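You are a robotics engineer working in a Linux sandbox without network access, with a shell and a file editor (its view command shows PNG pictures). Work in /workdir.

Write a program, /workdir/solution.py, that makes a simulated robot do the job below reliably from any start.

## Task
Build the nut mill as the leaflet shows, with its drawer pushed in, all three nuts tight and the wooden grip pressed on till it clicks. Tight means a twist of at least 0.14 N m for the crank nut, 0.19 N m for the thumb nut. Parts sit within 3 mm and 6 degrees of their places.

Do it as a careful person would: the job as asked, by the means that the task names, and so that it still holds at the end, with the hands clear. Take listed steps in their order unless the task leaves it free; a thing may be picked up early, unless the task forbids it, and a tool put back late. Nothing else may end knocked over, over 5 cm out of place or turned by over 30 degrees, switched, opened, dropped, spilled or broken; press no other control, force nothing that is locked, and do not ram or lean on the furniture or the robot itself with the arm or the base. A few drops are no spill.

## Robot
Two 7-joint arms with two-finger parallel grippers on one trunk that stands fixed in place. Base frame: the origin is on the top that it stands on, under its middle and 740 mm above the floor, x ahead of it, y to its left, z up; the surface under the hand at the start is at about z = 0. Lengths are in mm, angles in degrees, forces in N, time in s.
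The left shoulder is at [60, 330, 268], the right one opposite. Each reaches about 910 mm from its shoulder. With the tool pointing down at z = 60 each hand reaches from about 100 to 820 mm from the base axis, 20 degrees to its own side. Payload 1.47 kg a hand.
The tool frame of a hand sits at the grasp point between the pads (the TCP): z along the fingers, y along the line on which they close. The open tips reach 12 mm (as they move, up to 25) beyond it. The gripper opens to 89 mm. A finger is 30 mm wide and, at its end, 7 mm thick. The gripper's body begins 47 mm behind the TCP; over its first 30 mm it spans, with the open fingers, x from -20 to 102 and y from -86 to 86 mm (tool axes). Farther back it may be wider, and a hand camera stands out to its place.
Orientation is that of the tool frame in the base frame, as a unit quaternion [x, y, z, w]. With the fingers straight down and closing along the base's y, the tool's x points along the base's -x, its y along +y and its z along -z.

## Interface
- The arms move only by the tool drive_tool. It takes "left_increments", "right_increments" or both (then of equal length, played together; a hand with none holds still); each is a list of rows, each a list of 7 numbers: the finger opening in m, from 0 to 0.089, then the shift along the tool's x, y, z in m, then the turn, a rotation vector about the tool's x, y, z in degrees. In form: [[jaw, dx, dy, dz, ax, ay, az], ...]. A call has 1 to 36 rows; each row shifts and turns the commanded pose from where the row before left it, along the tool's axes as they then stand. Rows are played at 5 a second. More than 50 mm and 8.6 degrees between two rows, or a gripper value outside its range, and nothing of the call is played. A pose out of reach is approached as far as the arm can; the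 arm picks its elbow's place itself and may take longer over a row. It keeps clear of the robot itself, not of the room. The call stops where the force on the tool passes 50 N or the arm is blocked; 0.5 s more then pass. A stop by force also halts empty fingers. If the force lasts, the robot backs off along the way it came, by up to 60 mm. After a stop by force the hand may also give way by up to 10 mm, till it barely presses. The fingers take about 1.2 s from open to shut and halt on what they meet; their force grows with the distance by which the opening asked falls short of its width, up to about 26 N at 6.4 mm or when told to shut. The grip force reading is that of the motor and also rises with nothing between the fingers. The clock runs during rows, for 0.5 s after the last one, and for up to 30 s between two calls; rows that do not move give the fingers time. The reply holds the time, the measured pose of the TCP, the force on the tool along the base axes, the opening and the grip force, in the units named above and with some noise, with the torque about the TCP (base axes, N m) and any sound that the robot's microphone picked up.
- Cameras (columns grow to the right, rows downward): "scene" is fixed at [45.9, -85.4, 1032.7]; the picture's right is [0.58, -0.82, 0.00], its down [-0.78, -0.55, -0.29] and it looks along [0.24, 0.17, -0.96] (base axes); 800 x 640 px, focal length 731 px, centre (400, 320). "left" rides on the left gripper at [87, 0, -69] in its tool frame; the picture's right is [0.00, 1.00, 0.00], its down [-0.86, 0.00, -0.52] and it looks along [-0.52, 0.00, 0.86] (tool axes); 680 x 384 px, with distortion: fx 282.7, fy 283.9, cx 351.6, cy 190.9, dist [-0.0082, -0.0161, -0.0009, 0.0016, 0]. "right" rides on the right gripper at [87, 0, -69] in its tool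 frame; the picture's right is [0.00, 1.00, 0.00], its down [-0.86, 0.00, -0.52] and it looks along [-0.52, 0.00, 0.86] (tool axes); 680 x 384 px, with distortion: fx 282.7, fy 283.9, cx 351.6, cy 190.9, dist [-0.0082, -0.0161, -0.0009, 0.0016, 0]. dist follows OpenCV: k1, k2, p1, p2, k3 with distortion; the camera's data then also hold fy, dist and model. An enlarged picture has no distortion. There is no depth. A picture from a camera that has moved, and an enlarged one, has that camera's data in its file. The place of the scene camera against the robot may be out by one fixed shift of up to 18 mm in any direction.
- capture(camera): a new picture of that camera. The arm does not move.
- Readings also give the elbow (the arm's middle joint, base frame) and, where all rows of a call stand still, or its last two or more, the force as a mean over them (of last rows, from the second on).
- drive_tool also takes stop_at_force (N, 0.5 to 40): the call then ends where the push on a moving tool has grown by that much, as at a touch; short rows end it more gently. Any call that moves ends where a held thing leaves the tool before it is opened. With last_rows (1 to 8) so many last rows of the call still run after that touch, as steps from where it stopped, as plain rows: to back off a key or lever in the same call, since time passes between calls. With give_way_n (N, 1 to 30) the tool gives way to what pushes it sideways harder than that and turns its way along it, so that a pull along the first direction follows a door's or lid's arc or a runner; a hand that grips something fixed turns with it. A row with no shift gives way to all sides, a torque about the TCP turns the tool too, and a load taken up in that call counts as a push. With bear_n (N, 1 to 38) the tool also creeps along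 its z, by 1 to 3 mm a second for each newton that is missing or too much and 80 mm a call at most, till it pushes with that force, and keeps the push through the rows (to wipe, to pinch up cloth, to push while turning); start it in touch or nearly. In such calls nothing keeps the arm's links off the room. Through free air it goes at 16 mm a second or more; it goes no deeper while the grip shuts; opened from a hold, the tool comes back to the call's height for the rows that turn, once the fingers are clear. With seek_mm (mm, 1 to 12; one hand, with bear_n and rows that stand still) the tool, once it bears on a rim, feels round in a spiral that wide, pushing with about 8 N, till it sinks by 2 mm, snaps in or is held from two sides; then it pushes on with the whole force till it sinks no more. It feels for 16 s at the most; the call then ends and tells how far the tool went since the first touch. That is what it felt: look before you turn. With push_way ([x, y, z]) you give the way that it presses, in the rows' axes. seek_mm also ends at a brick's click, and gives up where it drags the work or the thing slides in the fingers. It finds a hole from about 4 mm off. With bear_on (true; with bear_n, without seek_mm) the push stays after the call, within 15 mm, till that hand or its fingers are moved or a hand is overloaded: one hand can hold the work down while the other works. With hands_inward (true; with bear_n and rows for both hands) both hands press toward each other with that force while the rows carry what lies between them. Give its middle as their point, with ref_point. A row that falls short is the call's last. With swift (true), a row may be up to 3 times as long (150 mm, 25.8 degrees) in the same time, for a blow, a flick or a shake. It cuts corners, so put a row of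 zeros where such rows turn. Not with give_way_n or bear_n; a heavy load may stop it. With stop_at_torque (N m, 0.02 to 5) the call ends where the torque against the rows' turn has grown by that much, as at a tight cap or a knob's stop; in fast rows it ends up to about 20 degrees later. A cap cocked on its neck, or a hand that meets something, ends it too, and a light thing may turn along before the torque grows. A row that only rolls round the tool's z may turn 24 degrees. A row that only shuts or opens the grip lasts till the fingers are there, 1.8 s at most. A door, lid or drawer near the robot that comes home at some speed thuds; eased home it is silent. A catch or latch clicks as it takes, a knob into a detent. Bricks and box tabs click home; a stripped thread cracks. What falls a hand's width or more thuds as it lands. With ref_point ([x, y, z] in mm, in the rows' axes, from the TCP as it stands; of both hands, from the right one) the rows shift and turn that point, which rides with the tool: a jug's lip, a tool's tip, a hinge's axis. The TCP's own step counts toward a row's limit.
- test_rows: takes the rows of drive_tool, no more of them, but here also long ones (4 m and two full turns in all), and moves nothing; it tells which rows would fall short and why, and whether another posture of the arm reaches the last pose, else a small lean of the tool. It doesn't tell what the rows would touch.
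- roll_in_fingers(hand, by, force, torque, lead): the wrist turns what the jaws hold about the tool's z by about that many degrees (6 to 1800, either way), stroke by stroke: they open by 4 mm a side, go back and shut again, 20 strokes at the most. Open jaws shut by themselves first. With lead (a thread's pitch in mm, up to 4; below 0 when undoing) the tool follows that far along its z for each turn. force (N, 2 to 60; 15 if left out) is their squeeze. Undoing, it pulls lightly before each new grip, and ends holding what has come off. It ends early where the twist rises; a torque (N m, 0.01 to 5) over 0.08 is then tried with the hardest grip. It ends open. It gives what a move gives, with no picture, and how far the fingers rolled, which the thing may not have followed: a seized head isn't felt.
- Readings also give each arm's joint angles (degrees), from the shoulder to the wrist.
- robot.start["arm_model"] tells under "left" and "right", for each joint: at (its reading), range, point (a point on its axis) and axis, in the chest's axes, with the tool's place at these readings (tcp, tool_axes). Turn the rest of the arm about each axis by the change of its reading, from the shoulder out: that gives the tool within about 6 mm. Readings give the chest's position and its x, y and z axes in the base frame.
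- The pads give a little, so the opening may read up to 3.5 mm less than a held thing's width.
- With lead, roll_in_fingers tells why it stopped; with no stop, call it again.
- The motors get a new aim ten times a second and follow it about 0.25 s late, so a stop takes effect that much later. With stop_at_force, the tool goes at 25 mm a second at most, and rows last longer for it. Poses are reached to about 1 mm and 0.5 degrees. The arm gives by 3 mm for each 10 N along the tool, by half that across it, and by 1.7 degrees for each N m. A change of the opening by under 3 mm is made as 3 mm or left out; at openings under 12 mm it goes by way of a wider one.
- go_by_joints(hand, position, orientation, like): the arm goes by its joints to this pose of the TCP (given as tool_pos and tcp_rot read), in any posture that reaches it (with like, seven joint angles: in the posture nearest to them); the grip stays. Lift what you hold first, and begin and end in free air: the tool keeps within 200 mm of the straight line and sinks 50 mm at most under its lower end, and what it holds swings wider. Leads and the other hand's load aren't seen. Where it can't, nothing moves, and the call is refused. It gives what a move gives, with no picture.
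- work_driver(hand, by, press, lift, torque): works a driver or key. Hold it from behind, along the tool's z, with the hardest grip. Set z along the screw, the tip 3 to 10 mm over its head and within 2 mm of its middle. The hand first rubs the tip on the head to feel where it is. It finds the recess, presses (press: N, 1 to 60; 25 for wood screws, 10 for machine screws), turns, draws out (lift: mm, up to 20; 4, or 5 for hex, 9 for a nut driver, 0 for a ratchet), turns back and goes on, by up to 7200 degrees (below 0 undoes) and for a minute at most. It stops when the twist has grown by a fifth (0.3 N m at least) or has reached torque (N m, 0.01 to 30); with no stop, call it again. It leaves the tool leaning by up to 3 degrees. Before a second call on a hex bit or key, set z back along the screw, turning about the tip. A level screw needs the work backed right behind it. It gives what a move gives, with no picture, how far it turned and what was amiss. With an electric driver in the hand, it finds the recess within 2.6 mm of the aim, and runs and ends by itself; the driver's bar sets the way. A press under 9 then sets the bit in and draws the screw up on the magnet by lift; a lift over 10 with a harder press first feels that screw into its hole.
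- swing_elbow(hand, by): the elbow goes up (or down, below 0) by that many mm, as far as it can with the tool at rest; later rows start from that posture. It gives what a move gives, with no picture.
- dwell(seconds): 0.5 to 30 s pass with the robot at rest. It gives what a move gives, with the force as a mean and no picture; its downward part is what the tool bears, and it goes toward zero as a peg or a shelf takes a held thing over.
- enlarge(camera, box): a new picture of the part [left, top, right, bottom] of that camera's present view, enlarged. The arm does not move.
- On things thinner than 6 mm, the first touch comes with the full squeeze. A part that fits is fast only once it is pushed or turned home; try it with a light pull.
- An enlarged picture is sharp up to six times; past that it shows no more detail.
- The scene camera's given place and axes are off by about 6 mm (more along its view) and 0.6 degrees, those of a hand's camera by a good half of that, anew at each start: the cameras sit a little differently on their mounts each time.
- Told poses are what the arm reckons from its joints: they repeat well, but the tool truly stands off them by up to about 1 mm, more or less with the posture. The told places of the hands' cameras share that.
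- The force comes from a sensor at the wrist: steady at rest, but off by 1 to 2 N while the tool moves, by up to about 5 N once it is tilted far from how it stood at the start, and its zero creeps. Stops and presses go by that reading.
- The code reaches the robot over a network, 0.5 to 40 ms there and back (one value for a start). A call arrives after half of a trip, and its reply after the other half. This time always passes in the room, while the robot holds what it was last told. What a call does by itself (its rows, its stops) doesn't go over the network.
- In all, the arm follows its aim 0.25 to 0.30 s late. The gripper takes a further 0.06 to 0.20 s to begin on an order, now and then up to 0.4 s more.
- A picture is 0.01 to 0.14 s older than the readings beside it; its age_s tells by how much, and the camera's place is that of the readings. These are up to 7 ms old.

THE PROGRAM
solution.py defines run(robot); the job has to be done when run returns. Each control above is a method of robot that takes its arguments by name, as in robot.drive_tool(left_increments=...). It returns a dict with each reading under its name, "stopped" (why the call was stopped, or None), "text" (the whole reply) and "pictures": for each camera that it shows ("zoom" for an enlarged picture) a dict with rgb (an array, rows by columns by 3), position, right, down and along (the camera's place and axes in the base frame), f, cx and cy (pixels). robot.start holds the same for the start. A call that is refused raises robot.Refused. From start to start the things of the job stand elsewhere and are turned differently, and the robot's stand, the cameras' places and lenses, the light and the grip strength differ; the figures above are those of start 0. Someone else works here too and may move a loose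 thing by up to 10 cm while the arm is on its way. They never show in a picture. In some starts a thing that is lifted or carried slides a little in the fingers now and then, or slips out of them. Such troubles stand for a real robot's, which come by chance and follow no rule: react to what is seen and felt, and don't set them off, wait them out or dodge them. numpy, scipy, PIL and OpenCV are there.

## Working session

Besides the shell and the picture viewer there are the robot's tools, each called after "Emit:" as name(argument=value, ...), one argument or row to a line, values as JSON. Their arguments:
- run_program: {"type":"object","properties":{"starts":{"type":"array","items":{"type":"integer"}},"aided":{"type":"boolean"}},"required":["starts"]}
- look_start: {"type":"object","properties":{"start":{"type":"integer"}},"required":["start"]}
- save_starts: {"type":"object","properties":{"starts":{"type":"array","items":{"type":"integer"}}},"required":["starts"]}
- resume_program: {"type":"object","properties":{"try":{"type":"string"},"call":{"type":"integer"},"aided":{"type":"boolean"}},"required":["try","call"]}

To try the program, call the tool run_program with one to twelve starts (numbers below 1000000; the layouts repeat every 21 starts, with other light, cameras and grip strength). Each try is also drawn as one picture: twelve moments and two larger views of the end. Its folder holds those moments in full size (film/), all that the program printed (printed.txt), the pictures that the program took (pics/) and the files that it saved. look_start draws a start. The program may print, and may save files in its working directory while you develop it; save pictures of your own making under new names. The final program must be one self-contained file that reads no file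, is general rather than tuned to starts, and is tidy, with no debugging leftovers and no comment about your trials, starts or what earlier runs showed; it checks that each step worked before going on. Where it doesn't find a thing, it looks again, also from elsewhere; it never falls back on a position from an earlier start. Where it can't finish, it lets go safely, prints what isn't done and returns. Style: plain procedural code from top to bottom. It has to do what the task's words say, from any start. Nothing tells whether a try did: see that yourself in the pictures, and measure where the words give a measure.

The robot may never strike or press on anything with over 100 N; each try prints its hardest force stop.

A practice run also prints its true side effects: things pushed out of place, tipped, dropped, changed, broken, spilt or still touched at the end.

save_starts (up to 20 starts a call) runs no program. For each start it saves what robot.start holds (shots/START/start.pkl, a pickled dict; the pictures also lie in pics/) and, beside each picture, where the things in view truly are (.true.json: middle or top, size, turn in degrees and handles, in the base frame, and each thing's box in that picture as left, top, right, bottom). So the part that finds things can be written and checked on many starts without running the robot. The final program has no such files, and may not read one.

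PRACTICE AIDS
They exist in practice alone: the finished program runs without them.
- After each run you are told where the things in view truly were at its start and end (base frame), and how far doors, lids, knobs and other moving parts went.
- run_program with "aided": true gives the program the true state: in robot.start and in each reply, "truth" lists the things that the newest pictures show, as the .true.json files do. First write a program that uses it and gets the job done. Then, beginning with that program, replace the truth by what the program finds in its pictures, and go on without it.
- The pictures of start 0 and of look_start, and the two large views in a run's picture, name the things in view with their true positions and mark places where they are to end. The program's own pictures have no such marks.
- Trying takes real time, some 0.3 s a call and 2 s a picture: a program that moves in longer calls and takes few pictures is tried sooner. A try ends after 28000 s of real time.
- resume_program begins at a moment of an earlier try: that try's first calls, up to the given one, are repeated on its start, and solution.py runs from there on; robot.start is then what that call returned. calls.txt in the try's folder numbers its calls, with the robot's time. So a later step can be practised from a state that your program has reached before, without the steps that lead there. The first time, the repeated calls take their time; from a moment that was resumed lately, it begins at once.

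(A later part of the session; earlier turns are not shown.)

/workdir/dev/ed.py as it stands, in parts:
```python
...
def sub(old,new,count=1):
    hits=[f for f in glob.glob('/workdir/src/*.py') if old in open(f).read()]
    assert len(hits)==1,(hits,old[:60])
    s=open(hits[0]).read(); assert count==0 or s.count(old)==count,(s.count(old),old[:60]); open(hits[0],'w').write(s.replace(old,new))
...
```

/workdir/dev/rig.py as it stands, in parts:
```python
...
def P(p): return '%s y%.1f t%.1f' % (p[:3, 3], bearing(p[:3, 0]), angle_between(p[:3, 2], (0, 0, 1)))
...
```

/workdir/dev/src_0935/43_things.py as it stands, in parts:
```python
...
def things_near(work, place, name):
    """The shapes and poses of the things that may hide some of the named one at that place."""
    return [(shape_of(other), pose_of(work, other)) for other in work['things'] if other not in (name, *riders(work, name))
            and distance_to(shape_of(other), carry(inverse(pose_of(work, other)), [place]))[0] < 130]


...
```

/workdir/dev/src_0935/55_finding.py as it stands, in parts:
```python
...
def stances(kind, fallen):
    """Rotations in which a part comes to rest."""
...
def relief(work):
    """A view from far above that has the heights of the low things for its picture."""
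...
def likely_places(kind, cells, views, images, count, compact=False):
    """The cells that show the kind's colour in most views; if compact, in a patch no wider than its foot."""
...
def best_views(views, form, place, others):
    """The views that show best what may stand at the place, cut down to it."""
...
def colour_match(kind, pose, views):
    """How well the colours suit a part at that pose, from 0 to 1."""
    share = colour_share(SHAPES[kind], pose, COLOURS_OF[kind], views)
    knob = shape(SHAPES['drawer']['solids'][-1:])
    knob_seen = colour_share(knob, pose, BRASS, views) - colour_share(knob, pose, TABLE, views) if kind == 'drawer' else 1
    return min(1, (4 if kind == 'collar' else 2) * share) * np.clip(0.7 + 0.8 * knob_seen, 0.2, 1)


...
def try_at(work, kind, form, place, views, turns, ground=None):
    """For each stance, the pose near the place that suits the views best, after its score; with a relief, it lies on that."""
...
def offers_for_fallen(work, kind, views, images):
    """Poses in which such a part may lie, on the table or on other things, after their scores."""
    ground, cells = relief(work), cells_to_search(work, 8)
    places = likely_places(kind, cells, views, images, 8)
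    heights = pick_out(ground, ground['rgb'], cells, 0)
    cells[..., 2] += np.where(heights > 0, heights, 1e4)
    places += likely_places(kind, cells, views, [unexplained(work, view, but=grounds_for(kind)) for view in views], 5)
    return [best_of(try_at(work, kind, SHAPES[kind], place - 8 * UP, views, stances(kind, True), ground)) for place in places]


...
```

View /workdir/dev/m.png

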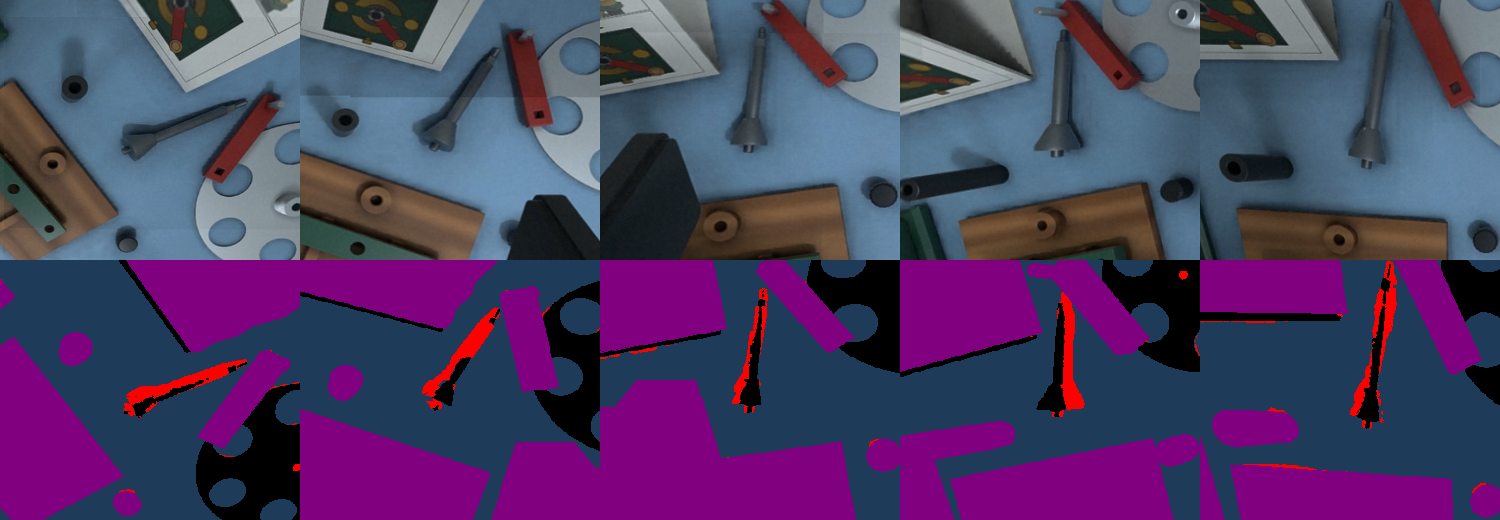

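```bash
cd /workdir; cat src/30_fitting.py; cat >> dev/t22.py <<'E'
if len(sys.argv)>8:
    ground=relief(w); place=np.array([*at,0]); form=SHAPES[kind]; others=things_near(w,place,None)
    vs=best_views(V,form,place,others); print(len(vs),[v['rgb'].shape for v in vs])
    for s,p in try_at(w,kind,form,place,V,stances(kind,True),ground): print(s,P(p),colour_match(kind,p,vs))
E
python dev/t22.py 043_start64 mishap351 277 320 shaft 495 -166 1 | tail -6
```

```text
# ---------------------------------------------------------------------------------------------
# Fitting shapes to pictures
# ---------------------------------------------------------------------------------------------

def project(view, points):
    """Pixels and depths of points."""
    q = (np.asarray(points, float) - view['pose'][:3, 3]) @ view['pose'][:3, :3]
    depth = np.maximum(q[..., 2], 1e-3)
    return view['centre'] + view['f'] * q[..., :2] / depth[..., None], depth


def onto_level(view, pixels, z=0):
    """Where the rays of pixels meet the level z."""
    flat = (np.asarray(pixels, float) - view['centre']) / view['f']
    rays = np.concatenate([flat, np.ones_like(flat[..., :1])], -1) @ view['pose'][:3, :3].T
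    eye = view['pose'][:3, 3]
    return eye + rays * (z - eye[2]) / np.minimum(rays[..., 2:], -1e-3)


def in_picture(view, pixels, border=2):
    size = np.array(view['rgb'].shape[1::-1])
    return ((pixels >= border) & (pixels <= size - 1 - border)).all(-1)


def sample(image, pixels):
    """Image values at an array (rows by columns by 2) of pixels."""
    grid = np.ascontiguousarray(pixels, np.float32)
    return cv2.remap(image, grid, None, cv2.INTER_LINEAR, borderMode=cv2.BORDER_REPLICATE)


def cropped(view, points):
    """The part of the view that holds the points."""
    pixels, size = project(view, points)[0], np.array(view['rgb'].shape[1::-1])
    (x0, y0), (x1, y1) = (pixels.min(0) - 12).clip(0, size - 9).astype(int), (pixels.max(0) + 12).clip(9, size).astype(int)
    return dict(view, rgb=view['rgb'][y0:y1, x0:x1], centre=view['centre'] - (x0, y0), slopes={}, colours=None)


def slopes(view, blur):
    """The picture's colour gradient as a tensor (xx, xy, yy), in contrast per edge."""
    blur = 2 ** (round(2 * np.log2(max(blur, 1))) / 2)
    if blur not in view['slopes']:
        tone = cv2.GaussianBlur(np.sqrt(view['rgb'] / view['light'] + 0.01).astype(np.float32), (0, 0), blur)
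        tone = 2.5 * tone - 1.5 * tone.mean(2, keepdims=True)
        gx, gy = (cv2.Scharr(tone, -1, *d) * np.float32(2.5 * blur / 32) for d in ((1, 0), (0, 1)))
        view['slopes'][blur] = np.dstack([(gx * gx).mean(2), (gx * gy).mean(2), (gy * gy).mean(2)])
    return view['slopes'][blur]


def edge_strength(view, pixels, normals, blur):
    """Contrast across edges, from 0 to 1; pixels has a row for each normal."""
    xx, xy, yy = np.moveaxis(sample(slopes(view, blur), pixels), -1, 0)
    nx, ny = normals[:, :1], normals[:, 1:]
    across = (xx * nx * nx + 2 * xy * nx * ny + yy * ny * ny).clip(0)
    return (np.sqrt(across) - 1.5 * np.sqrt((xx + yy - across).clip(0))).clip(0)


def visible_edges(form, pose, view, others=()):
    """The shape's edge points that the view shows, with their pixels, normals and depths."""
    eye = view['pose'][:3, 3]
    members = [(form, pose)] + [(part, pose @ seat) for part, seat in form.get('fitted', ())]
    edges = [(np.vstack([part['edges'], *outlines(part, carry(inverse(at), eye))]), at) for part, at in members]
    points = np.vstack([carry(at, some[:, :3]) for some, at in edges])
    tangents = np.vstack([some[:, 3:] @ at[:3, :3].T for some, at in edges])
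    pixels, depth = project(view, points)
    along = (project(view, points + 0.1 * tangents)[0] - pixels) * depth[:, None] / view['f']
    length = np.linalg.norm(along, axis=1)
    keep = in_picture(view, pixels, 4) & (length > 0.02) & (depth > 20)
    keep[keep] = ~hidden(points[keep], eye, [*members, *others])
    keep[keep] = ~hidden(points[keep], eye, view['screens'], -1.5)
    return points[keep], pixels[keep], along[keep, ::-1] * [1, -1] / length[keep, None], depth[keep]


def edge_misses(form, pose, view, span, others=()):
    """For each edge point: itself, the way in space across it, the picture's offset, a weight, a pixel's size."""
    points, pixels, normals, depth = visible_edges(form, pose, view, others)
    if len(points) < 3:
        return np.zeros((0, 3)), np.zeros((0, 3)), *np.zeros((3, 0))
    scale = view['f'] / depth
    span = max(span, 2 / np.median(scale))
    steps = np.linspace(-1.5 * span, 1.5 * span, 37)
    probes = pixels[:, None] + steps[:, None] * (normals * scale[:, None])[:, None]
    strength = edge_strength(view, probes, normals, span * np.median(scale) / 8)
    left, mid, right = strength[:, :-2], strength[:, 1:-1], strength[:, 2:]
    worth = ((mid > left) & (mid >= right)) * mid / (mid + 0.06) * np.exp(-(steps[1:-1] / span) ** 2)
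    pick = np.arange(len(points)), worth.argmax(1)
    bend = np.minimum(left[pick] - 2 * mid[pick] + right[pick], -1e-9)
    offset = steps[1:-1][pick[1]] + (steps[1] - steps[0]) * ((left[pick] - right[pick]) / (2 * bend)).clip(-1, 1)
    slant = (normals * (pixels - view['centre'])).sum(1) / view['f']
    weight = (worth[pick] > 0) * mid[pick] ** 2 / (mid[pick] ** 2 + 0.03 ** 2)
    return points, np.c_[normals, -slant] @ view['pose'][:3, :3].T, offset, weight, 1 / scale


def fit(form, pose, views, play, spans=(2, 1, 0.6, 0.4, 0.3), others=()):
    """Draws the shape onto the pictures' edges.

    play tells how far it may shift along and turn about the base's axes (six standard deviations).
    Gives the pose and the share of its edges that the pictures bear out.
    """
    play, moved, match = np.maximum(play, 1e-4), np.zeros(6), 0.0
    for span in spans:
        points, ways, offset, weight, pixel = map(np.concatenate, zip(*(
            edge_misses(form, pose, view, span, others) for view in views)))
        if len(points) < 12:
            return pose, 0.0
        rates = np.c_[ways, np.radians(np.cross(points - pose[:3, 3], ways))]
        step, miss = robust_step(rates, offset, weight, max(span, np.median(pixel)), play, moved)
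        moved += step
        pose = pose_at(pose[:3, 3] + step[:3], spin(step[3:]) @ pose[:3, :3])
        match = np.mean(weight * np.exp(-(miss / np.hypot(0.3, 0.7 * pixel)) ** 2))
    return pose, match


def robust_step(rates, offset, weight, span, play, moved):
    """Least squares that discounts stray edges and leans on the play; gives the step and what is left."""
    step = np.zeros(len(play))
    for width in (span, span / 2, span / 3, span / 3):
        trust = weight / (1 + ((offset - rates @ step) / width) ** 2) ** 2 * 300 / len(offset)
        step = np.linalg.solve(rates.T @ (trust[:, None] * rates) + np.diag(play ** -2.0),
                               rates.T @ (trust * offset) - moved / play ** 2)
    return step, offset - rates @ step


def sweep(form, poses, views, shifts, grain, others=()):
    """The best of the poses, each tried at all the shifts (about grain apart), and its score."""
    best, found = -1.0, poses[0]
    for pose in poses:
        total, count = np.zeros(len(shifts)), 8
        for view in views:
            points, _, normals, depth = visible_edges(form, pose, view, others)
            if len(points) > 8:
                some = slice(None, None, len(points) // 200 + 1)
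                pixels = project(view, points[some, None] + shifts)[0]
                strength = edge_strength(view, pixels, normals[some], 0.6 * grain * view['f'] / np.median(depth))
                total += (strength / (strength + 0.06) * in_picture(view, pixels)).sum(0)
                count += len(pixels)
        if total.max() / count > best:
            best, found = total.max() / count, shifted(pose, shifts[total.argmax()])
    return found, best


def level_grid(reach, grain):
    steps = np.arange(-round(reach / grain), round(reach / grain) + 1) * grain
    return np.array([(x, y, 0) for x in steps for y in steps if np.hypot(x, y) <= reach + grain / 2], float)


0.00 0 0
4 [(328, 446, 3), (434, 441, 3), (349, 344, 3), (349, 341, 3)]
0.047970192523155396 [ 491.6 -144.4   -0. ] y-0.1 t0.7 0.40641871625674864
0.3844849723526558 [ 473.6 -161.7   13.2] y166.8 t93.8 1.0
0.4057757800901888 [ 473.2 -161.9   15. ] y163.0 t95.3 1.0
0.2809512966755675 [ 473.4 -158.9   35.2] y164.4 t107.2 1.0
```

```bash
cd /workdir; python - <<'E'
import sys; sys.path.insert(0,'/workdir/dev')
from ed import *
sub("""    cells[..., 2] += np.where(heights > 0, heights, 1e4)
    places += likely_places(kind, cells, views,""","""    raised = cells + np.where(heights > 0, heights, 1e4)[..., None] * UP
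    places += likely_places(kind, raised, views,""")
E
python dev/t22.py 043_start64 mishap351 277 320 shaft 500 -170; cat src/25_parts.py | sed -n 1,134p; cat src/50_looking.py
```

```text
6 views
places [array([ 495. , -165.8,    8. ]), array([ 265. , -355.8,    8. ]), array([ 510. , -275.8,    8. ]), array([ 565. , -395.8,    8. ]), array([ 505. , -355.8,    8. ]), array([ 640. , -285.8,    8. ]), array([ 195. , -530.8,    8. ]), array([ -55. , -530.8,    8. ])]
0.40 [ 473.1 -161.9   15.1] y164.0 t95.8 [ 532.7 -176.8    8.8]
0.20 [ -45.7 -562.4   11.5] y51.6 t89.8 [ -44.6 -500.6   11.7]
0.16 [49.1 37.8 96.9] y-27.9 t103.3 [-3.6 66.8 82.8]
0.15 [408.7  37.6 108. ] y-84.9 t107.6 [402.4  96.1  89.3]
0.12 [ 604.1 -498.2   73.9] y116.6 t86.6 [ 569.  -447.5   77.6]
0.10 [ 259.9 -355.1    1.1] y0.2 t0.8 [ 259.6 -354.3   62.8]
0.10 [ 297.5 -541.2   14.7] y-3.9 t98.1 [ 236.5 -535.9    6. ]
0.09 [ 569.6 -191.8   12.4] y146.4 t89.9 [ 527.2 -236.7   12.5]
0.08 [ 573.3 -197.3   38.6] y139.0 t109.3 [ 614.4 -238.6   18.2]
0.08 [ 509.1 -422.5   15.4] y-75.8 t98.8 [ 494.7 -363.3    6. ]
0.02 [332.2 -82.5  31.1] y-99.3 t87.7 [ 325.1 -143.7   33.6]
0.02 [333.2 -82.7  31.4] y-97.5 t88.0 [ 325.5 -143.9   33.5]
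0.00 0 0
# ---------------------------------------------------------------------------------------------
# The mill's parts. Each has its origin under its middle, with z up as it is built in.
# ---------------------------------------------------------------------------------------------

POST_X = 58
CRANK_THROW = 76
PARTS = ('drawer', 'ring', 'shaft', 'hopper', 'spacer 1', 'spacer 2', 'bar', 'thumb nut 1', 'thumb nut 2',
         'bush', 'collar', 'crank', 'crank nut', 'grip')
ROUND = ('ring', 'hopper', 'spacer', 'thumb nut', 'bush', 'collar', 'crank nut', 'grip')
TWO_FACED = ('spacer', 'bush', 'collar', 'bar')
ON_BOARD = {'bar': flat_pose(0, -3, 18), 'shaft': flat_pose(0, 42.3, 11)}


def kind_of(name):
    return name.rstrip(' 12')


def shape_of(name):
    return SHAPES[kind_of(name)]


def uprights(x0, x1, y0, y1, z0, z1):
    return np.vstack([seam((x, y, z0), (x, y, z1)) for x in (x0, x1) for y in (y0, y1)])


def box_edges(x0, x1, y0, y1, z0, z1):
    return np.vstack([frame(x0, x1, y0, y1, z0), frame(x0, x1, y0, y1, z1), uprights(x0, x1, y0, y1, z0, z1)])


def body_shape():
    """The posts stand along x; the drawer's slot opens toward -y."""
    solids = [block(-80, 80, -65.2, 65.2, 0, 6), block(-76, 76, -61, 61, 6, 9), block(-71.8, 71.8, -56.8, 56.8, 52, 63),
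              block(-70, -29, -54, 54, 9, 52), block(29, 70, -54, 54, 9, 52), block(-30, 30, 34, 54, 9, 52),
              lathe([(30, 63), (30, 69.6)], [(25.7, 63), (25.7, 69.6)], outline=False)]
    edges = [frame(-80, 80, -65.2, 65.2, 6), frame(-71.8, 71.8, -56.8, 56.8, 63), rim(30, 69.6), rim(25.7, 69.6),
             rim(9.3, 63.5), rim(5.3, 63.5), rim(16.7, 63.5)]
    for x in (-POST_X, POST_X):
        solids.append(lathe([(4, 63), (4, 144.6), (3, 145.8)], x=x))
        edges.append(rim(3, 145.8, x))
    return shape(solids, edges)


def drawer_shape():
    """The knob is at -y."""
    solids = [block(-27.3, 27.3, -33.7, 53.3, 0, 3), block(-27.3, 27.3, -33.7, -29, 0, 37),
              block(-27.3, 27.3, 49.4, 53.3, 0, 37), block(-27.3, -23.5, -33.7, 53.3, 0, 37),
              block(23.5, 27.3, -33.7, 53.3, 0, 37), block(-5.5, 5.5, -53.3, -41, 14.5, 25.5)]
    knob = [rim(7.8, y)[:, [0, 2, 1, 3, 5, 4]] + [0, 0, 20, 0, 0, 0] for y in (-52, -43.5)]
    knob += [seam((x, -52, 20), (x, -43.5, 20)) for x in (-7.8, 7.8)]
    return shape(solids, [box_edges(-27.3, 27.3, -33.7, 53.3, 0, 37), frame(-23.5, 23.5, -29, 49.4, 37), *knob])


def sleeve_shape(radius, height, bore, chamfer):
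    body = lathe([(radius, 0), (radius, height)], [(bore, 0), (bore, height)])
    return shape([body], [rim(r, z) for r in (radius - chamfer, bore + 0.7) for z in (0, height)])


def nut_shape(radius, boss, bore):
    knurl = radius - 0.25
    body = lathe([(boss, 0), (boss, 3), (knurl, 4), (knurl, 16), (radius - 2, 18)])
    return shape([body], [rim(radius - 2, 18), rim(knurl, 16), rim(knurl, 4), rim(boss, 0), rim(bore, 0)])


def ring_shape():
    body = lathe([(24, 0), (24, 23), (22.9, 24)], [(15.5, 0), (20.4, 24)])
    return shape([body], [rim(22.9, 24), rim(20.4, 24), rim(24, 23), rim(15.5, 0), rim(24, 0)])


def hopper_shape():
    body = lathe([(26.3, 0), (26.3, 12), (42.3, 52)], [(24.3, 0), (24.3, 12), (40.7, 52)])
    return shape([body], [rim(42.3, 52), rim(40.7, 52), rim(24.3, 0), rim(26.3, 0)])


def shaft_shape():
    """The sides of its square face along x and y."""
    solids = [lathe([(4, 0), (4, 9)]), lathe([(14.5, 9), (6, 31.3)]), lathe([(5, 31.3), (5, 103.6)]),
              block(-3.3, 3.3, -3.3, 3.3, 103.6, 111), lathe([(3, 111), (3, 122.2), (2, 123.5)])]
    return shape(solids, [rim(14.5, 9), rim(6, 31.3), rim(5, 103.6), rim(2, 123.5),
                          frame(-3.3, 3.3, -3.3, 3.3, 111), uprights(-3.4, 3.4, -3.4, 3.4, 103.6, 111)])


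def tip_shape():
    """The shaft's upper end, in the shaft's axes."""
    whole = shaft_shape()
    return shape([lathe([(5, 96), (5, 103.6)]), *whole['solids'][3:]], [whole['edges'][whole['edges'][:, 2] > 96]])


def bar_shape():
    holes = [rim(r, z, x) for r, x in ((4.6, -POST_X), (5.6, 0), (4.6, POST_X)) for z in (0, 9.7)]
    return shape([block(-71, 71, -12, 12, 0, 9.7)], [box_edges(-71, 71, -12, 12, 0, 9.7), *holes])


def crank_shape():
    """The origin is under the square hole; the pin is at +x."""
    solids = [block(-11, 86, -10, 10, 0, 9.5), lathe([(4, 9.5), (4, 31), (3, 32)], x=CRANK_THROW)]
    holes = [frame(-3.8, 3.8, -3.8, 3.8, z) for z in (0, 9.5)]
    return shape(solids, [box_edges(-10.8, 85.8, -9.85, 9.85, 0, 9.5), *holes, rim(3, 32, CRANK_THROW)])


def grip_shape():
    body = lathe([(8, 0), (8.9, 8), (12, 17), (13, 27), (12, 34.3), (8, 40)])
    return shape([body], [rim(8, 0), rim(8, 40), rim(4.5, 0)])


def board_shape():
    """The bar lies along x on the rails; the shaft stands at +y."""
    solids = [block(-90, 90, -62, 62, 0, 7.5), lathe([(14, 7.5), (14, 20)], y=42.3, outline=False)]
    edges = [box_edges(-90, 90, -62, 62, 0, 7.5)]
    for x in (-30, 30):
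        solids.append(block(x - 5, x + 5, -59.5, 16, 7.5, 18))
        edges.append(frame(x - 4.8, x + 4.8, -59.5, 16, 18))
    return shape(solids, edges)


def leaflet_shape():
    """A tent with its ridge along y and its print toward -x."""
    steps = [block(z / 3 - 90, 90 - z / 3, -209, 209, 0, z) for z in range(20, 270, 40)]
    foot, ridge = np.array([(-91, -210, 0), (-91, 210, 0)]), np.array([(0, -210, 270), (0, 210, 270)])
    form = shape(steps, [seam(*foot), seam(foot[0], ridge[0]), seam(foot[1], ridge[1])])
    form['surface'] = np.array([(x, y, 270 - abs(x) * 270 / 91) for x in spread(-91, 91, 2.6) for y in spread(-210, 210, 8)])
    return form


SHAPES = {
    'body': body_shape(), 'drawer': drawer_shape(), 'ring': ring_shape(), 'shaft': shaft_shape(),
    'hopper': hopper_shape(), 'spacer': sleeve_shape(10, 60, 4.5, 0), 'bar': bar_shape(),
    'thumb nut': nut_shape(13, 8, 4.2), 'bush': sleeve_shape(12, 10, 5.5, 0.5), 'collar': sleeve_shape(13.8, 15, 5.5, 0.3),
    'crank': crank_shape(), 'crank nut': nut_shape(11, 7, 3.3), 'grip': grip_shape(), 'board': board_shape(),
    'leaflet': leaflet_shape(), 'arm base': shape([lathe([(65, 0), (65, 10), (52, 150), (56, 300)])]),
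    'tip': tip_shape(),
    'post': shape([lathe([(4, 134), (4, 144.6), (3, 145.8)])], [rim(3, 145.8)]),
    'pin': shape([lathe([(4, 22), (4, 31), (3, 32)], x=CRANK_THROW)], [rim(3, 32, CRANK_THROW)]),
    'mast': shape([lathe([(53, 0), (53, 90)]), lathe([(34, 90), (34, 700)], x=-12)]),
}
# ---------------------------------------------------------------------------------------------
# Looking with the hands' cameras
# ---------------------------------------------------------------------------------------------

LEVEL_PLAY = np.array([1, 1, 0, 0, 0, 1.0])


def camera_axes(picture):
    return Rotation.from_matrix(np.array([picture[key] for key in ('right', 'down', 'along')]).T).as_matrix()


def camera_of(work, hand, pose):
    """The hand's camera with the tool at that pose, as a view."""
    picture = work['robot'].start['pictures'][hand]
    return {'pose': pose @ work['mount'][hand] @ work['lens'][hand], 'f': picture['f'], 'rgb': picture['rgb'],
            'centre': np.array([picture['cx'], picture['cy']])}


def enlarged(work, hand, box):
    """A part of the hand camera's picture, as a view."""
    pose = tool_pose(work, hand)
    picture = call(work, 'enlarge', camera=hand, box=[int(value) for value in box])['pictures']['zoom']
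    stand = pose_at(pose[:3, 3], camera_axes(picture))
    fingers = shape(finger_blocks(opening_of(work, hand)))
    return {'rgb': picture['rgb'], 'f': picture['f'], 'centre': np.array([picture['cx'], picture['cy']]) - 0.5,
            'hand': hand, 'stand': stand, 'pose': stand @ work['lens'][hand], 'slopes': {},
            'light': work['light'][hand], 'screens': [(fingers, pose)]}


def look(work, hand, points):
    """A view from the hand's camera, enlarged to the points."""
    camera = camera_of(work, hand, tool_pose(work, hand))
    size = np.array(camera['rgb'].shape[1::-1])
    pixels = project(camera, points)[0].clip(0, size)
    share = np.clip(((np.ptp(pixels, axis=0) + 12) / size).max(), 1 / 6, 1)
    corner = np.clip((pixels.min(0) + pixels.max(0) - share * size) / 2, 0, size * (1 - share))
    return enlarged(work, hand, (*corner, *corner + share * size))


def lens_matrix(view):
    return np.array([[view['f'], 0, view['centre'][0]], [0, view['f'], view['centre'][1]], [0, 0, 1]])


def joined(whole, quarters):
    """The whole view at twice its size, with the enlarged quarters laid over it."""
    view = dict(whole, f=2 * whole['f'], centre=2 * whole['centre'] + 0.5, rgb=cv2.resize(whole['rgb'], None, fx=2, fy=2))
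    for quarter in quarters:
        warp = lens_matrix(view) @ view['pose'][:3, :3].T @ quarter['pose'][:3, :3] @ np.linalg.inv(lens_matrix(quarter))
        cv2.warpPerspective(quarter['rgb'], warp, view['rgb'].shape[1::-1], view['rgb'], borderMode=cv2.BORDER_TRANSPARENT)
    return view


def look_wide(work, hand):
    """All that the hand's camera shows, in detail."""
    height, width = work['robot'].start['pictures'][hand]['rgb'].shape[:2]
    boxes = np.array([(x, y, x + 0.54, y + 0.54) for y in (0, 0.46) for x in (0, 0.46)]) * (width, height, width, height)
    return joined(enlarged(work, hand, (0, 0, width, height)), [enlarged(work, hand, box) for box in boxes])


def find_near(form, pose, views, reach, swing=0, others=(), play=LEVEL_PLAY):
    """Fits a shape that is at most reach and swing (about the vertical) from the pose."""
    poses = [pose_at(pose[:3, 3], spin((0, 0, yaw)) @ pose[:3, :3]) for yaw in spread(-swing, swing, 2.5)]
    grain = max(0.5, reach / 10)
    pose = sweep(form, poses, views, level_grid(reach, grain), grain, others)[0]
    return fit(form, pose, views, play * 2, (2 * grain, 1, 0.6, 0.4, 0.3), others)


def calibrate(work, hand, names, views):
    """Finds how the camera sits on the hand, from views of some things from several sides."""
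    views, marks, weights = [view for view in views if view['hand'] == hand], [], []
    for number, name in enumerate(names):
        form, rough, others = form_of(work, name), pose_of(work, name), neighbours(work, name)
        for view in views:
            view = cropped(view, corners(form, rough, 15))
            if len(visible_edges(form, rough, view, others)[0]) > len(form['edges']) / 5:
                pose, match = find_near(form, rough, [view], 18, 2.5, others, np.array([2, 2, 2, 0.3, 0.3, 2]))
                points, ways, offset, weight, pixel = edge_misses(form, pose, view, 0.4, others)
                sights = points + ways * offset[:, None] - view['pose'][:3, 3]
                planes = ways - sights * ((ways * sights).sum(1) / (sights * sights).sum(1))[:, None]
                marks.append((number, view['stand'], carry(inverse(pose), points), planes @ view['pose'][:3, :3]))
                weights.append(weight * (match > 0.2) / np.hypot(0.7, pixel) ** 2)
    if len(marks) < 3:
        return False

    def guess(x):
        poses = [pose_of(work, name) for name in names]
        return (work['lens'][hand] @ pose_at(x[:3], spin(x[3:6])),
                [shifted(pose, (dx, dy, 0)) @ turned((0, 0, yaw)) for pose, (dx, dy, yaw) in zip(poses, x[6:].reshape(-1, 3))])

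    def misses(x):
        lens, poses = guess(x)
        return np.concatenate([(carry(inverse(stand @ lens) @ poses[number], points) * planes).sum(1)
                               for number, stand, points, planes in marks])

    play = np.array([3, 3, 3, 0.15, 0.15, 0.15] + [0.3 + 10 * work['things'][name]['doubt'] for name in names for _ in range(3)])
    x = np.zeros(len(play))
    for span in (24, 10, 4, 1.5, 0.8):
        rates = np.array([misses(x) - misses(x + 0.01 * way) for way in np.eye(len(x))]).T / 0.01
        x += robust_step(rates, misses(x), np.concatenate(weights), span, play, x)[0]
    work['lens'][hand], poses = guess(x)
    for name, pose in zip(names, poses):
        note_pose(work, name, pose)
    for view in views:
        view['pose'] = view['stand'] @ work['lens'][hand]
    return True


def measure(work, hand, name, reach, swing=0):
    """Looks at a standing thing from where the hand is and corrects its pose; tells whether it is there."""
    kind, form, rough, others = kind_of(name), form_of(work, name), pose_of(work, name), neighbours(work, name)
    views = [look(work, hand, corners(form, rough, reach + 10))]
    swing *= kind not in ROUND or tilt_of(rough) % 179 > 30
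    play = np.array([1, 1, 1, 2, 2, 2]) if name == 'crank' else LEVEL_PLAY * (1, 1, 1, 1, 1, swing > 0)
    offers = []
    for start in [rough, half_turned(kind, rough)] if name == 'drawer' and not built(work, name) else [rough]:
        pose, match = find_near(form, start, views, reach, swing, others, play)
        offers.append((match * (built(work, name) or colour_match(kind, pose, views)), pose))
    score, pose = best_of(offers)
    log('   measure', name, P(pose), 'moved', (pose - rough)[:3, 3], '%.1f' % wrap(yaw_of(pose) - yaw_of(rough)), 'score', ['%.2f' % o[0] for o in offers])
    if score > 0.16:
        note_pose(work, name, pose)
    return score > 0.16


def expect(work, hand, name, reach=5, swing=0):
    if not measure(work, hand, name, reach, swing):
        if name in PARTS and not built(work, name):
            del work['things'][name]
        raise RuntimeError(f'the {name} is not where it was')


def note_held(work, hand, name):
    """Notes where the part sits between the fingers that have just shut on it, and how it looks there."""
    form, tool, pose = shape_of(name), tool_pose(work, hand), pose_of(work, name)
    view = look(work, hand, corners(form, pose, 12))
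    pose, match = fit(form, pose, [view], np.array([0.4, 0.4, 0.2, 0.3, 0.3, 0.7]))
    log('   held', name, tool[:3, :3].T @ (pose - pose_of(work, name))[:3, 3], '%.2f' % match)
    points, ways, offset, weight, _ = edge_misses(form, pose, view, 0.6)
    points = points + ways * (offset / (ways * ways).sum(1))[:, None]
    tangents = np.cross(ways, points - view['pose'][:3, 3])
    edges = np.c_[carry(inverse(pose), points), tangents / np.linalg.norm(tangents, axis=1)[:, None] @ pose[:3, :3]]
    work['things'][name].update({'in hand': inverse(tool) @ pose, 'looks': dict(form, solids=[], edges=edges[weight > 0.4])})


def has_slid(work, hand, name):
    """Tells whether the part has moved between the fingers, and notes where it is then."""
    forms, rough, tool = (work['things'][name]['looks'], shape_of(name)), pose_of(work, name), tool_pose(work, hand)
    views = [look(work, hand, corners(forms[0], rough, 12))]
    pads = tool @ pose_at((0, 0, finger_reach(opening_of(work, hand)) - 7))
    slips = [pads @ turned((0, angle, 0)) @ inverse(pads) @ rough for angle in range(-15, 16, 3)]
    offers = [fit(forms[0], rough, views, np.full(6, 0.4), (0.8, 0.5, 0.3))[0]]
    for form in forms:
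        for reach in (5, 10):
            pose = sweep(form, slips, views, level_grid(reach, 0.7)[:, (0, 2, 1)] @ tool[:3, :3].T, 0.7)[0]
            offers.append(fit(form, pose, views, np.full(6, 2.0), (1, 0.6, 0.4, 0.3))[0])

    def way(pose):
        return np.linalg.norm(corners(forms[0], pose) - corners(forms[0], rough), axis=1).mean()

    def worth(pose):
        return sum(fit(form, pose, views, np.full(6, 0.03), (0.3,))[1] for form in forms) - 0.16 * (way(pose) > 1) - way(pose) / 50

    pose = max(offers, key=worth)
    log('   slid?', name, tool[:3, :3].T @ (middle_of(forms[0], pose) - middle_of(forms[0], rough)), tool[:3, :3].T @ spin_of(pose[:3, :3] @ rough[:3, :3].T), ['%.2f' % worth(p) for p in offers], truth_of(work, name))
    if way(pose) > 1:
        work['things'][name]['in hand'] = inverse(tool) @ pose
    return way(pose) > 1
```

```bash
cd /workdir; sed -n 22,200p runs/043_start68/log.txt | grep -v '^ *File\|~~\|\^\^\|CHECKPOINT\|still there' | cut -c1-200
```

```text
   found spacer 2 [426.2 617.6  -0. ] y0.0 t0.0 0.36
   found hopper [452.1 742.3  -0. ] y0.0 t0.0 0.31
STEP fit_drawer 97 MB 283
   plan [6, 3, 8, 8] to [418.9 494.3  -0. ] y177.6 t0.0 blockers ['ring', 'spacer 2']
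   measure ring [304.4 591.8  -0. ] y-0.0 t0.0 moved [ 0.5  0.2 -0. ] 0.0 score ['0.73']
#112 gripped ring t138 [304.2 591.8  34. ] h15 F [0.1, -0.1, 0.4] op 48.0 cpu78
   held ring [ 0.1 -0.1  0. ] 0.69
   slid? ring [-0.  0.  0.] [-0.  0.  0.] ['1.60', '1.60', '1.60', '1.45', '1.45'] true [ 0.  -0.3 -0.2]
#118 set down ring short -0.0 [275. 625.   0.] y25.0 t0.0 t144 [274.8 624.6  33.9] h40 F [0.3, -0.2, -1.3] op 48.0 cpu79
   plan [6, 3, 8, 8] to [418.9 494.3  -0. ] y177.6 t0.0 blockers ['spacer 2']
   measure spacer 2 [426.2 617.7  -0. ] y0.0 t0.0 moved [ 0.1  0.1 -0. ] 0.0 score ['0.75']
#130 gripped spacer 2 t162 [426.6 617.5  70.8] h60 F [0.2, -0.4, 0.3] op 19.2 cpu82
   held spacer 2 [ 0.1 -0.2  0. ] 0.37
DROPPED spacer 2 [426.  628.2 137.3] y54.3 t146.2
MISHAP the spacer 2 has slipped out of the left hand
STEP make_safe 133 MB 283
STEP survey 134 MB 283
   offers spacer 2 [('0.21', '[-53.2  27.5  97. ] y76.6 t91.8'), ('0.12', '[373.1 749.8   0. ] y0.0 t0.0'), ('0.09', '[305.1 691.4  41.4] y107.6 t89.8'), ('0.09', '[480.9 675.3   0. ] y0.0 t0.0'), ('0
   examined spacer 2 [-53.2  27.5  97. ] y76.6 t91.8 0 [('0.00', 0)]
   examined spacer 2 [373.1 749.8   0. ] y0.0 t0.0 3 [('0.14', '[369.9 737.6  39.6] y106.7 t89.9'), ('0.20', '[361.4 735.1  39.7] y107.0 t89.9')]
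   examined spacer 2 [305.1 691.4  41.4] y107.6 t89.8 3 [('0.14', '[285.3 750.3  29.8] y-112.6 t74.9'), ('0.09', '[363.  733.8  37.9] y-164.3 t86.7')]
   examined spacer 2 [480.9 675.3   0. ] y0.0 t0.0 3 [('0.64', '[450.3 644.8   8.4] y130.0 t89.3')]
STEP fit_drawer 240 MB 295
   plan [6, 3, 8, 8] to [418.8 494.2   0. ] y177.6 t0.0 blockers ['spacer 2']
   measure spacer 2 [450.4 645.3   8.4] y129.1 t89.3 moved [ 0.1  0.6 -0. ] -1.0 score ['0.71']
MISHAP something is in the way of the fingers at the spacer 2
STEP make_safe 249 MB 295
STEP survey 250 MB 295
   offers hopper [('0.28', '[496.9 740.1  30. ] y-79.7 t62.4'), ('0.13', '[505.6 713.2   0. ] y0.0 t0.0'), ('0.10', '[506.2 689.5   0. ] y-0.0 t0.0')]
   examined hopper [496.9 740.1  30. ] y-79.7 t62.4 3 [('0.48', '[498.1 740.6  21.9] y99.9 t54.8')]
STEP fit_drawer 339 MB 295
   plan [6, 3, 8] to [424.7 517.2   0. ] y156.3 t0.0 blockers ['hopper', 'spacer 2']
   measure hopper [497.5 741.   21.9] y100.1 t54.8 moved [-0.6  0.5  0. ] 0.2 score ['0.47']
#354 gripped hopper t477 [505.8 701.2  51.1] h102 F [0.1, -0.3, 0.4] op 84.0 cpu231
   held hopper [-0.1  0.  -0.1] 0.27
   slid? hopper [0.1 0.1 0.1] [-0.1  0.   0.1] ['0.98', '0.99', '0.99', '0.28', '0.28'] true [-0.3  0.4  0.1]
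#363 set down hopper short -0.5 [190. 810.   0.] y-5.0 t0.0 t488 [190.  810.2  49.4] h-4 F [0.0, 0.0, -0.3] op 84.0 cpu232
   plan [6, 3, 8] to [424.7 517.2   0. ] y156.3 t0.0 blockers ['spacer 2']
   measure spacer 2 [448.4 643.4   8.4] y130.2 t89.3 moved [-0.8 -0.6  0. ] 0.4 score ['0.76']
#376 gripped spacer 2 t506 [481.5 675.6  31.1] h44 F [0.3, -0.1, 0.1] op 20.0 cpu234
   held spacer 2 [-0.1 -0.1 -0. ] 0.43
   slid? spacer 2 [ 0.2  0.  -0.1] [ 0.1 -0.3  0.2] ['1.23', '1.30', '1.30', '0.88', '0.88'] true [ 0.6  0.2 -0.5]
   #396 drive_tool: the left forearm leant on something, up to 49 N
   #396 drive_tool: stopped in row 7 (left hand): the arm was blocked (forearm on something outside); the commanded pose is now the measured one
#396 set down spacer 2 short 12.5 [215. 680.   0.] y55.0 t0.0 t529 [198.9 664.2  59.1] h43 F [0.3, -0.2, -0.5] op 20.0 cpu237
   #397 drive_tool: the left forearm leant on something, up to 5 N
   slid? spacer 2 [ 1.  -0.1 -1. ] [ 0.  -0.6  0. ] ['0.85', '0.96', '0.96', '0.91', '0.91'] true [-0.  -0.5 -0.5]
   refused left [169.8 619.7  75.1] y44.4 t105.1 [-125.2   58.1    5.2  169.1  -67.4  -85.6  -46.9] it found no way there; nothing moved
   refused left [156.6 653.1 290. ] y44.6 t104.3 [-59.6 -71.6 -37.1 177.6  56.9  20.1 -98. ] it found no way there; nothing moved
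   slid? spacer 2 [ 0.1  0.1 -0.3] [ 0.  -1.   0.1] ['0.80', '1.16', '1.16', '1.07', '1.01'] true [-0.9 -0.1 -0.1]
   #423 drive_tool: the left forearm leant on something, up to 56 N
   #423 drive_tool: stopped in row 6 (left hand): the arm was blocked (forearm on something outside); the commanded pose is now the measured one
#423 set down spacer 2 short 26.0 [345. 660.   0.] y25.0 t0.0 t577 [323.1 655.6  71.1] h13 F [0.5, 0.0, -0.3] op 20.0 cpu243
   refused left [169.8 619.7  75.1] y44.4 t105.1 [-125.2   58.1    5.2  169.1  -67.4  -85.6  -46.9] it found no way there; nothing moved
   refused left [-140.   802.8  175.3] y37.4 t154.5 [-121.1   -0.5    8.9  136.1  -19.8   21.   -57.9] it found no way there; nothing moved
   refused left [ -9.3 718.4 157.4] y13.5 t157.3 [-109.4    5.9    3.1  120.8   11.3   73.5 -100.1] it found no way there; nothing moved
   refused left [169.7 650.2 330. ] y-45.6 t105.1 [ -97.7   12.3   -2.7  105.4   42.5  126.  -142.4] it found no way there; nothing moved
   refused left [258.1 527.9 120.1] y74.5 t110.7 [ 26.5  32.1  -4.3 169.8  95.5 -63.1  20.2] it found no way there; nothing moved
   refused left [229.4 539.3 116.9] y80.6 t105.1 [ 51.8  47.6 -15.5 174.1  98.9 -49.4  38.5] it found no way there; nothing moved
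   no route left [234.2 544.4  75.1] y14.4 t105.1
   no route left [299.8 384.7  75.1] y44.4 t105.1
   slid? spacer 2 [-0.8  0.  -0. ] [ 0.  -3.2  0.1] ['0.65', '1.06', '1.06', '0.93', '0.87'] true [-1.   0.1 -0.2]
   refused left [493.3 552.3 334.1] y-4.9 t101.9 [-118.6   10.1   63.1  139.6  -76.9  -56.5   32.6] it found no way there; nothing moved
   slid? spacer 2 [-2.2  0.1  1.3] [-0. -3. -0.] ['0.68', '1.08', '1.08', '1.14', '1.14'] true [-0.8  0.7 -0.7]
MISHAP the spacer 2 does not get down to the table
STEP make_safe 484 MB 295
   slid? spacer 2 [0. 0. 0.] [-0.   0.1 -0. ] ['1.29', '1.25', '1.25', '1.28', '1.28'] true [ 1.7 -0.2 -1.6]
   no route left [298.1 378.2  75.9] y44.8 t99.0
   slid? spacer 2 [ 0.2 -0.1 -0.3] [ 0.  -0.1  0.1] ['1.35', '1.30', '1.30', '1.36', '1.36'] true [ 1.3  0.3 -1.6]
#490 set down spacer 2 short -1.4 [315. 395.   0.] y-35.0 t0.0 t718 [299.1 411.   44.5] h-46 F [0.7, 0.7, 0.8] op 20.0 cpu304
STEP survey 492 MB 295
STEP fit_drawer 573 MB 295
   plan [6, 6, 8] to [371.8 529.8   0. ] y148.0 t0.0 blockers ['bush']
   measure bush [301.6 511.3  -0. ] y0.0 t0.0 moved [0.3 0.4 0. ] 0.0 score ['0.80']
#588 gripped bush t791 [301.3 511.1  26.5] h30 F [0.3, 0.0, -0.4] op 23.6 cpu317
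   held bush [ 0.1 -0.1  0. ] 0.83
DROPPED bush [290.  511.8  92.5] y22.9 t154.8
MISHAP the bush has slipped out of the left hand
STEP make_safe 591 MB 295
STEP survey 592 MB 295
   offers bush [('0.44', '[219.9 578.7  -0. ] y-0.0 t0.0'), ('0.24', '[ 43.5 -35.2 101. ] y92.0 t88.1'), ('0.13', '[ 564.3 -194.4    0. ] y-0.0 t0.0'), ('0.12', '[564.7 -80.2  -0. ] y-0.0 t0.0'), ('0.
   examined bush [219.9 578.7  -0. ] y-0.0 t0.0 3 [('0.61', '[220.1 579.3  -0. ] y-10.0 t0.0')]
STEP fit_drawer 682 MB 295
   plan [6, 8, 5] to [367.2 541.6   0. ] y135.0 t0.0 blockers []
   measure body [443. 494.   0.] y100.4 t0.0 moved [-0.2  0.8  0. ] -0.2 score ['0.62']
#696 dragged 4.7 t894 [399.1 573.6 105.2] h55 F [9.7, -6.2, 0.0] op 7.6 cpu339
   measure body [422.6 519.7   0. ] y114.1 t0.0 moved [ 1.2 -0.6  0. ] 1.8 score ['0.62']
   plan [6, 8] to [375.7 525.4   0. ] y148.5 t0.0 blockers []
   measure body [422.5 519.9   0. ] y114.0 t0.0 moved [-0.1  0.2  0. ] -0.1 score ['0.62']
#707 dragged 4.9 t912 [361.4 586.9 105. ] h69 F [7.9, -5.2, -0.1] op 7.6 cpu341
   measure body [396. 540.   0.] y126.7 t0.0 moved [ 0.5 -0.2  0. ] 0.9 score ['0.59']
   plan [8] to [379.7 523.1   0. ] y148.1 t0.0 blockers []
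   measure body [396.1 540.    0. ] y126.6 t0.0 moved [ 0.1 -0.   0. ] -0.1 score ['0.60']
#717 dragged 3.0 t930 [331.  557.6 105.1] h-43 F [0.4, 9.0, -0.2] op 7.6 cpu342
   measure body [377.1 523.7   0. ] y143.4 t0.0 moved [-3.9 -0.4 -0. ] -3.2 score ['0.62']
   plan [] to [377.1 523.7   0. ] y143.4 t0.0 blockers []
   measure drawer [311.5 735.1  -0. ] y-73.8 t0.0 moved [ 0.5  0.5 -0. ] 0.3 score ['0.46', '0.25']
#735 gripped drawer t952 [293.8 730.9  37.4] h16 F [-0.1, -0.8, 2.5] op 54.8 cpu344
   held drawer [ 0.1 -0.1  0. ] 0.24
DROPPED drawer [306.7 731.2  95. ] y14.0 t165.1
MISHAP the drawer has slipped out of the left hand
STEP make_safe 738 MB 295
STEP park 739 MB 295
STEP park 740 MB 295
```

```bash
cd /workdir; sed -n 226,300p runs/043_start69/log.txt | grep -v '^ *File\|~~\|\^\^\|CHECKPOINT\|still there' | cut -c1-200; for s in 67 70 71 75 76; do echo == $s; grep -n "pinched\|pressed\|heard\|too high" runs/043_start$s/log.txt | tail -5 | cut -c1-200; done
```

```text
   seated bush [ 0.2 -0.1  0.5] tilt 0.0 0.55 1.00
STEP collar 729 MB 285
   measure collar [636.3  88.2  -0. ] y0.0 t0.0 moved [ 2.  -0.7 -0. ] 0.0 score ['0.60']
#741 gripped collar t1285 [636.1  88.1  27.9] h-45 F [0.0, -0.2, 0.8] op 26.9 cpu191
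   held collar [0.4 0.  0.1] 0.73
DROPPED collar [637.7  86.3  78.5] y-50.2 t159.3
MISHAP the collar has slipped out of the left hand
STEP make_safe 744 MB 285
STEP survey 745 MB 285
   offers collar [('0.25', '[372.  400.4  76.7] y164.9 t91.1'), ('0.24', '[378.8 370.7  76.8] y-17.0 t92.7'), ('0.14', '[648.7  51.8  -0. ] y-0.0 t0.0'), ('0.12', '[375.  406.2  63. ] y-0.0 t0.3'), ('
   examined collar [372.  400.4  76.7] y164.9 t91.1 3 [('0.07', '[401.8 391.2  76.7] y-136.7 t89.8'), ('0.44', '[446.8 329.6  77.3] y179.9 t74.9')]
STEP collar 836 MB 286
MISHAP no hand can take the collar
STEP make_safe 836 MB 286
STEP survey 837 MB 286
   offers collar [('0.38', '[372.  400.6  76.8] y166.0 t91.0'), ('0.36', '[386.6 397.1  76.8] y165.0 t89.0'), ('0.22', '[  5.1  63.8 104.5] y131.6 t92.1'), ('0.20', '[585.4 627.2  16. ] y90.9 t89.6'),
   examined collar [  5.1  63.8 104.5] y131.6 t92.1 2 [('0.03', '[17.6 47.3 86.5] y116.9 t80.0'), ('0.42', '[-27.3  57.8  11.3] y-179.9 t61.0')]
STEP collar 930 MB 286
   measure collar [-34.6  60.1  11.3] y172.6 t61.0 moved [-7.3  2.3 -0. ] -7.5 score ['0.04']
MISHAP the collar is not where it was
STEP make_safe 939 MB 286
STEP survey 940 MB 286
   offers collar [('0.42', '[372.8 404.   76.7] y165.8 t92.5'), ('0.39', '[387.  399.1  76.7] y165.2 t87.9'), ('0.13', '[646.1  52.4   0. ] y0.0 t0.0'), ('0.11', '[374.9 151.6  21.2] y178.5 t82.9'), (
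   examined collar [372.8 404.   76.7] y165.8 t92.5 3 [('0.02', '[393.6 379.   86.9] y135.6 t27.9'), ('0.47', '[446.3 327.6  75.9] y-146.1 t74.9')]
STEP collar 1034 MB 286
MISHAP no hand can take the collar
STEP make_safe 1034 MB 286
STEP survey 1035 MB 286
   offers collar [('0.39', '[368.8 374.9  92.2] y-13.1 t87.1'), ('0.36', '[379.  411.6  75.8] y28.0 t90.0'), ('0.12', '[  5.2 -32.3 101.3] y-103.4 t92.2'), ('0.07', '[379.4 133.6  21.7] y150.4 t90.0')
   examined collar [368.8 374.9  92.2] y-13.1 t87.1 3 [('0.13', '[364.4 367.5  96.2] y-52.0 t85.5'), ('0.51', '[431.2 292.5  76.8] y142.3 t84.7')]
STEP collar 1124 MB 286
MISHAP no hand can take the collar
STEP make_safe 1124 MB 286
STEP park 1125 MB 286
STEP park 1126 MB 286
== 67
329:MISHAP the grip stands too high
352:   #1333 drive_tool: heard: snap
353:#1334 pinched t2116 [354.9 406.2 181.4] h-21 F [0.4, -0.9, 0.1] op 50.4 cpu228
== 70
328:   #1265 drive_tool: heard: snap
329:#1266 pinched t2070 [256.9 454.8 182.6] h-3 F [-0.3, 0.5, 1.7] op 49.7 cpu266
== 71
395:   #1394 drive_tool: heard: snap
396:#1395 pinched t2240 [292.  -11.9 182.1] h168 F [-1.6, -2.0, 3.3] op 50.0 cpu391
== 75
123:   #508 go_by_joints: heard: thud
465:   #1845 drive_tool: heard: snap
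466:#1846 pinched t3035 [383.4 340.9 181.9] h141 F [-1.0, -0.2, 3.5] op 50.1 cpu662
== 76
334:   #1125 drive_tool: heard: snap
335:#1126 pinched t1888 [453.8 218.  181.2] h-13 F [-1.6, -1.8, 2.5] op 50.0 cpu239
```

```bash
cd /workdir; cat dev/vw.py; ls runs/043_start69/views | awk -F. '$1+0>815 && $1+0<945' | tr '\n' ' '; ls runs/043_start68/views | awk -F. '$1+0>225 && $1+0<345' | tr '\n' ' '
```

```text
"""vw.py run cols width id[:names]... : montage of saved views with overlays (run = 029 or 029_start1)"""
exec(open('/workdir/dev/rig.py').read())
sys.path.insert(0,'/workdir/dev'); from mont import mont
def load(run,i):
    fs=sorted(glob.glob(sorted(glob.glob('/workdir/runs/%s*'%run))[0]+'/views/*.pkl')); f=[f for f in fs if int(os.path.basename(f)[:4])>=int(i)][0]
    d=load_view(f); d['work']=dict(things=d['things'],readings=d['readings']); return d
if __name__=='__main__':
    ims=[]
    for a in sys.argv[4:]:
        i,*names=a.split(':'); d=load(sys.argv[1],i); w=d['work']
        names=list(w['things']) if names==['all'] else [n.replace('_',' ') for n in names]
        im=draw(d['view'],[(shape_of(n),pose_of(w,n)) for n in names if n in w['things'] and len(shape_of(n)['edges'])]); cv2.putText(im,str(d['view']['id']),(5,25),0,.9,(0,255,255),2); ims.append(im)
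    mont(ims,'/workdir/dev/m.png',int(sys.argv[2]),int(sys.argv[3]),1)
0820w.pkl 0826w.pkl 0829.pkl 0832.pkl 0836.pkl 0845w.pkl 0851w.pkl 0857w.pkl 0863w.pkl 0869w.pkl 0875w.pkl 0883w.pkl 0889w.pkl 0895w.pkl 0901w.pkl 0907w.pkl 0913w.pkl 0918.pkl 0930.pkl 0939.pkl 0227.pkl 0229.pkl 0231.pkl 0236.pkl 0238.pkl 0240.pkl 0244.pkl 0259w.pkl 0266w.pkl 0272w.pkl 0278w.pkl 0284w.pkl 0290w.pkl 0298w.pkl 0305w.pkl 0312w.pkl 0318w.pkl 0324w.pkl 0330w.pkl 0335.pkl 0337.pkl 0339.pkl 0343.pkl 
```

```bash
cd /workdir; python dev/vw.py 043_start69 3 600 829 832 836 918 930 939 && cp dev/m.png dev/m1.png; python dev/vw.py 043_start68 3 600 236 238 240 244:spacer_2:hopper 335 337
```

```text
(no output)
```

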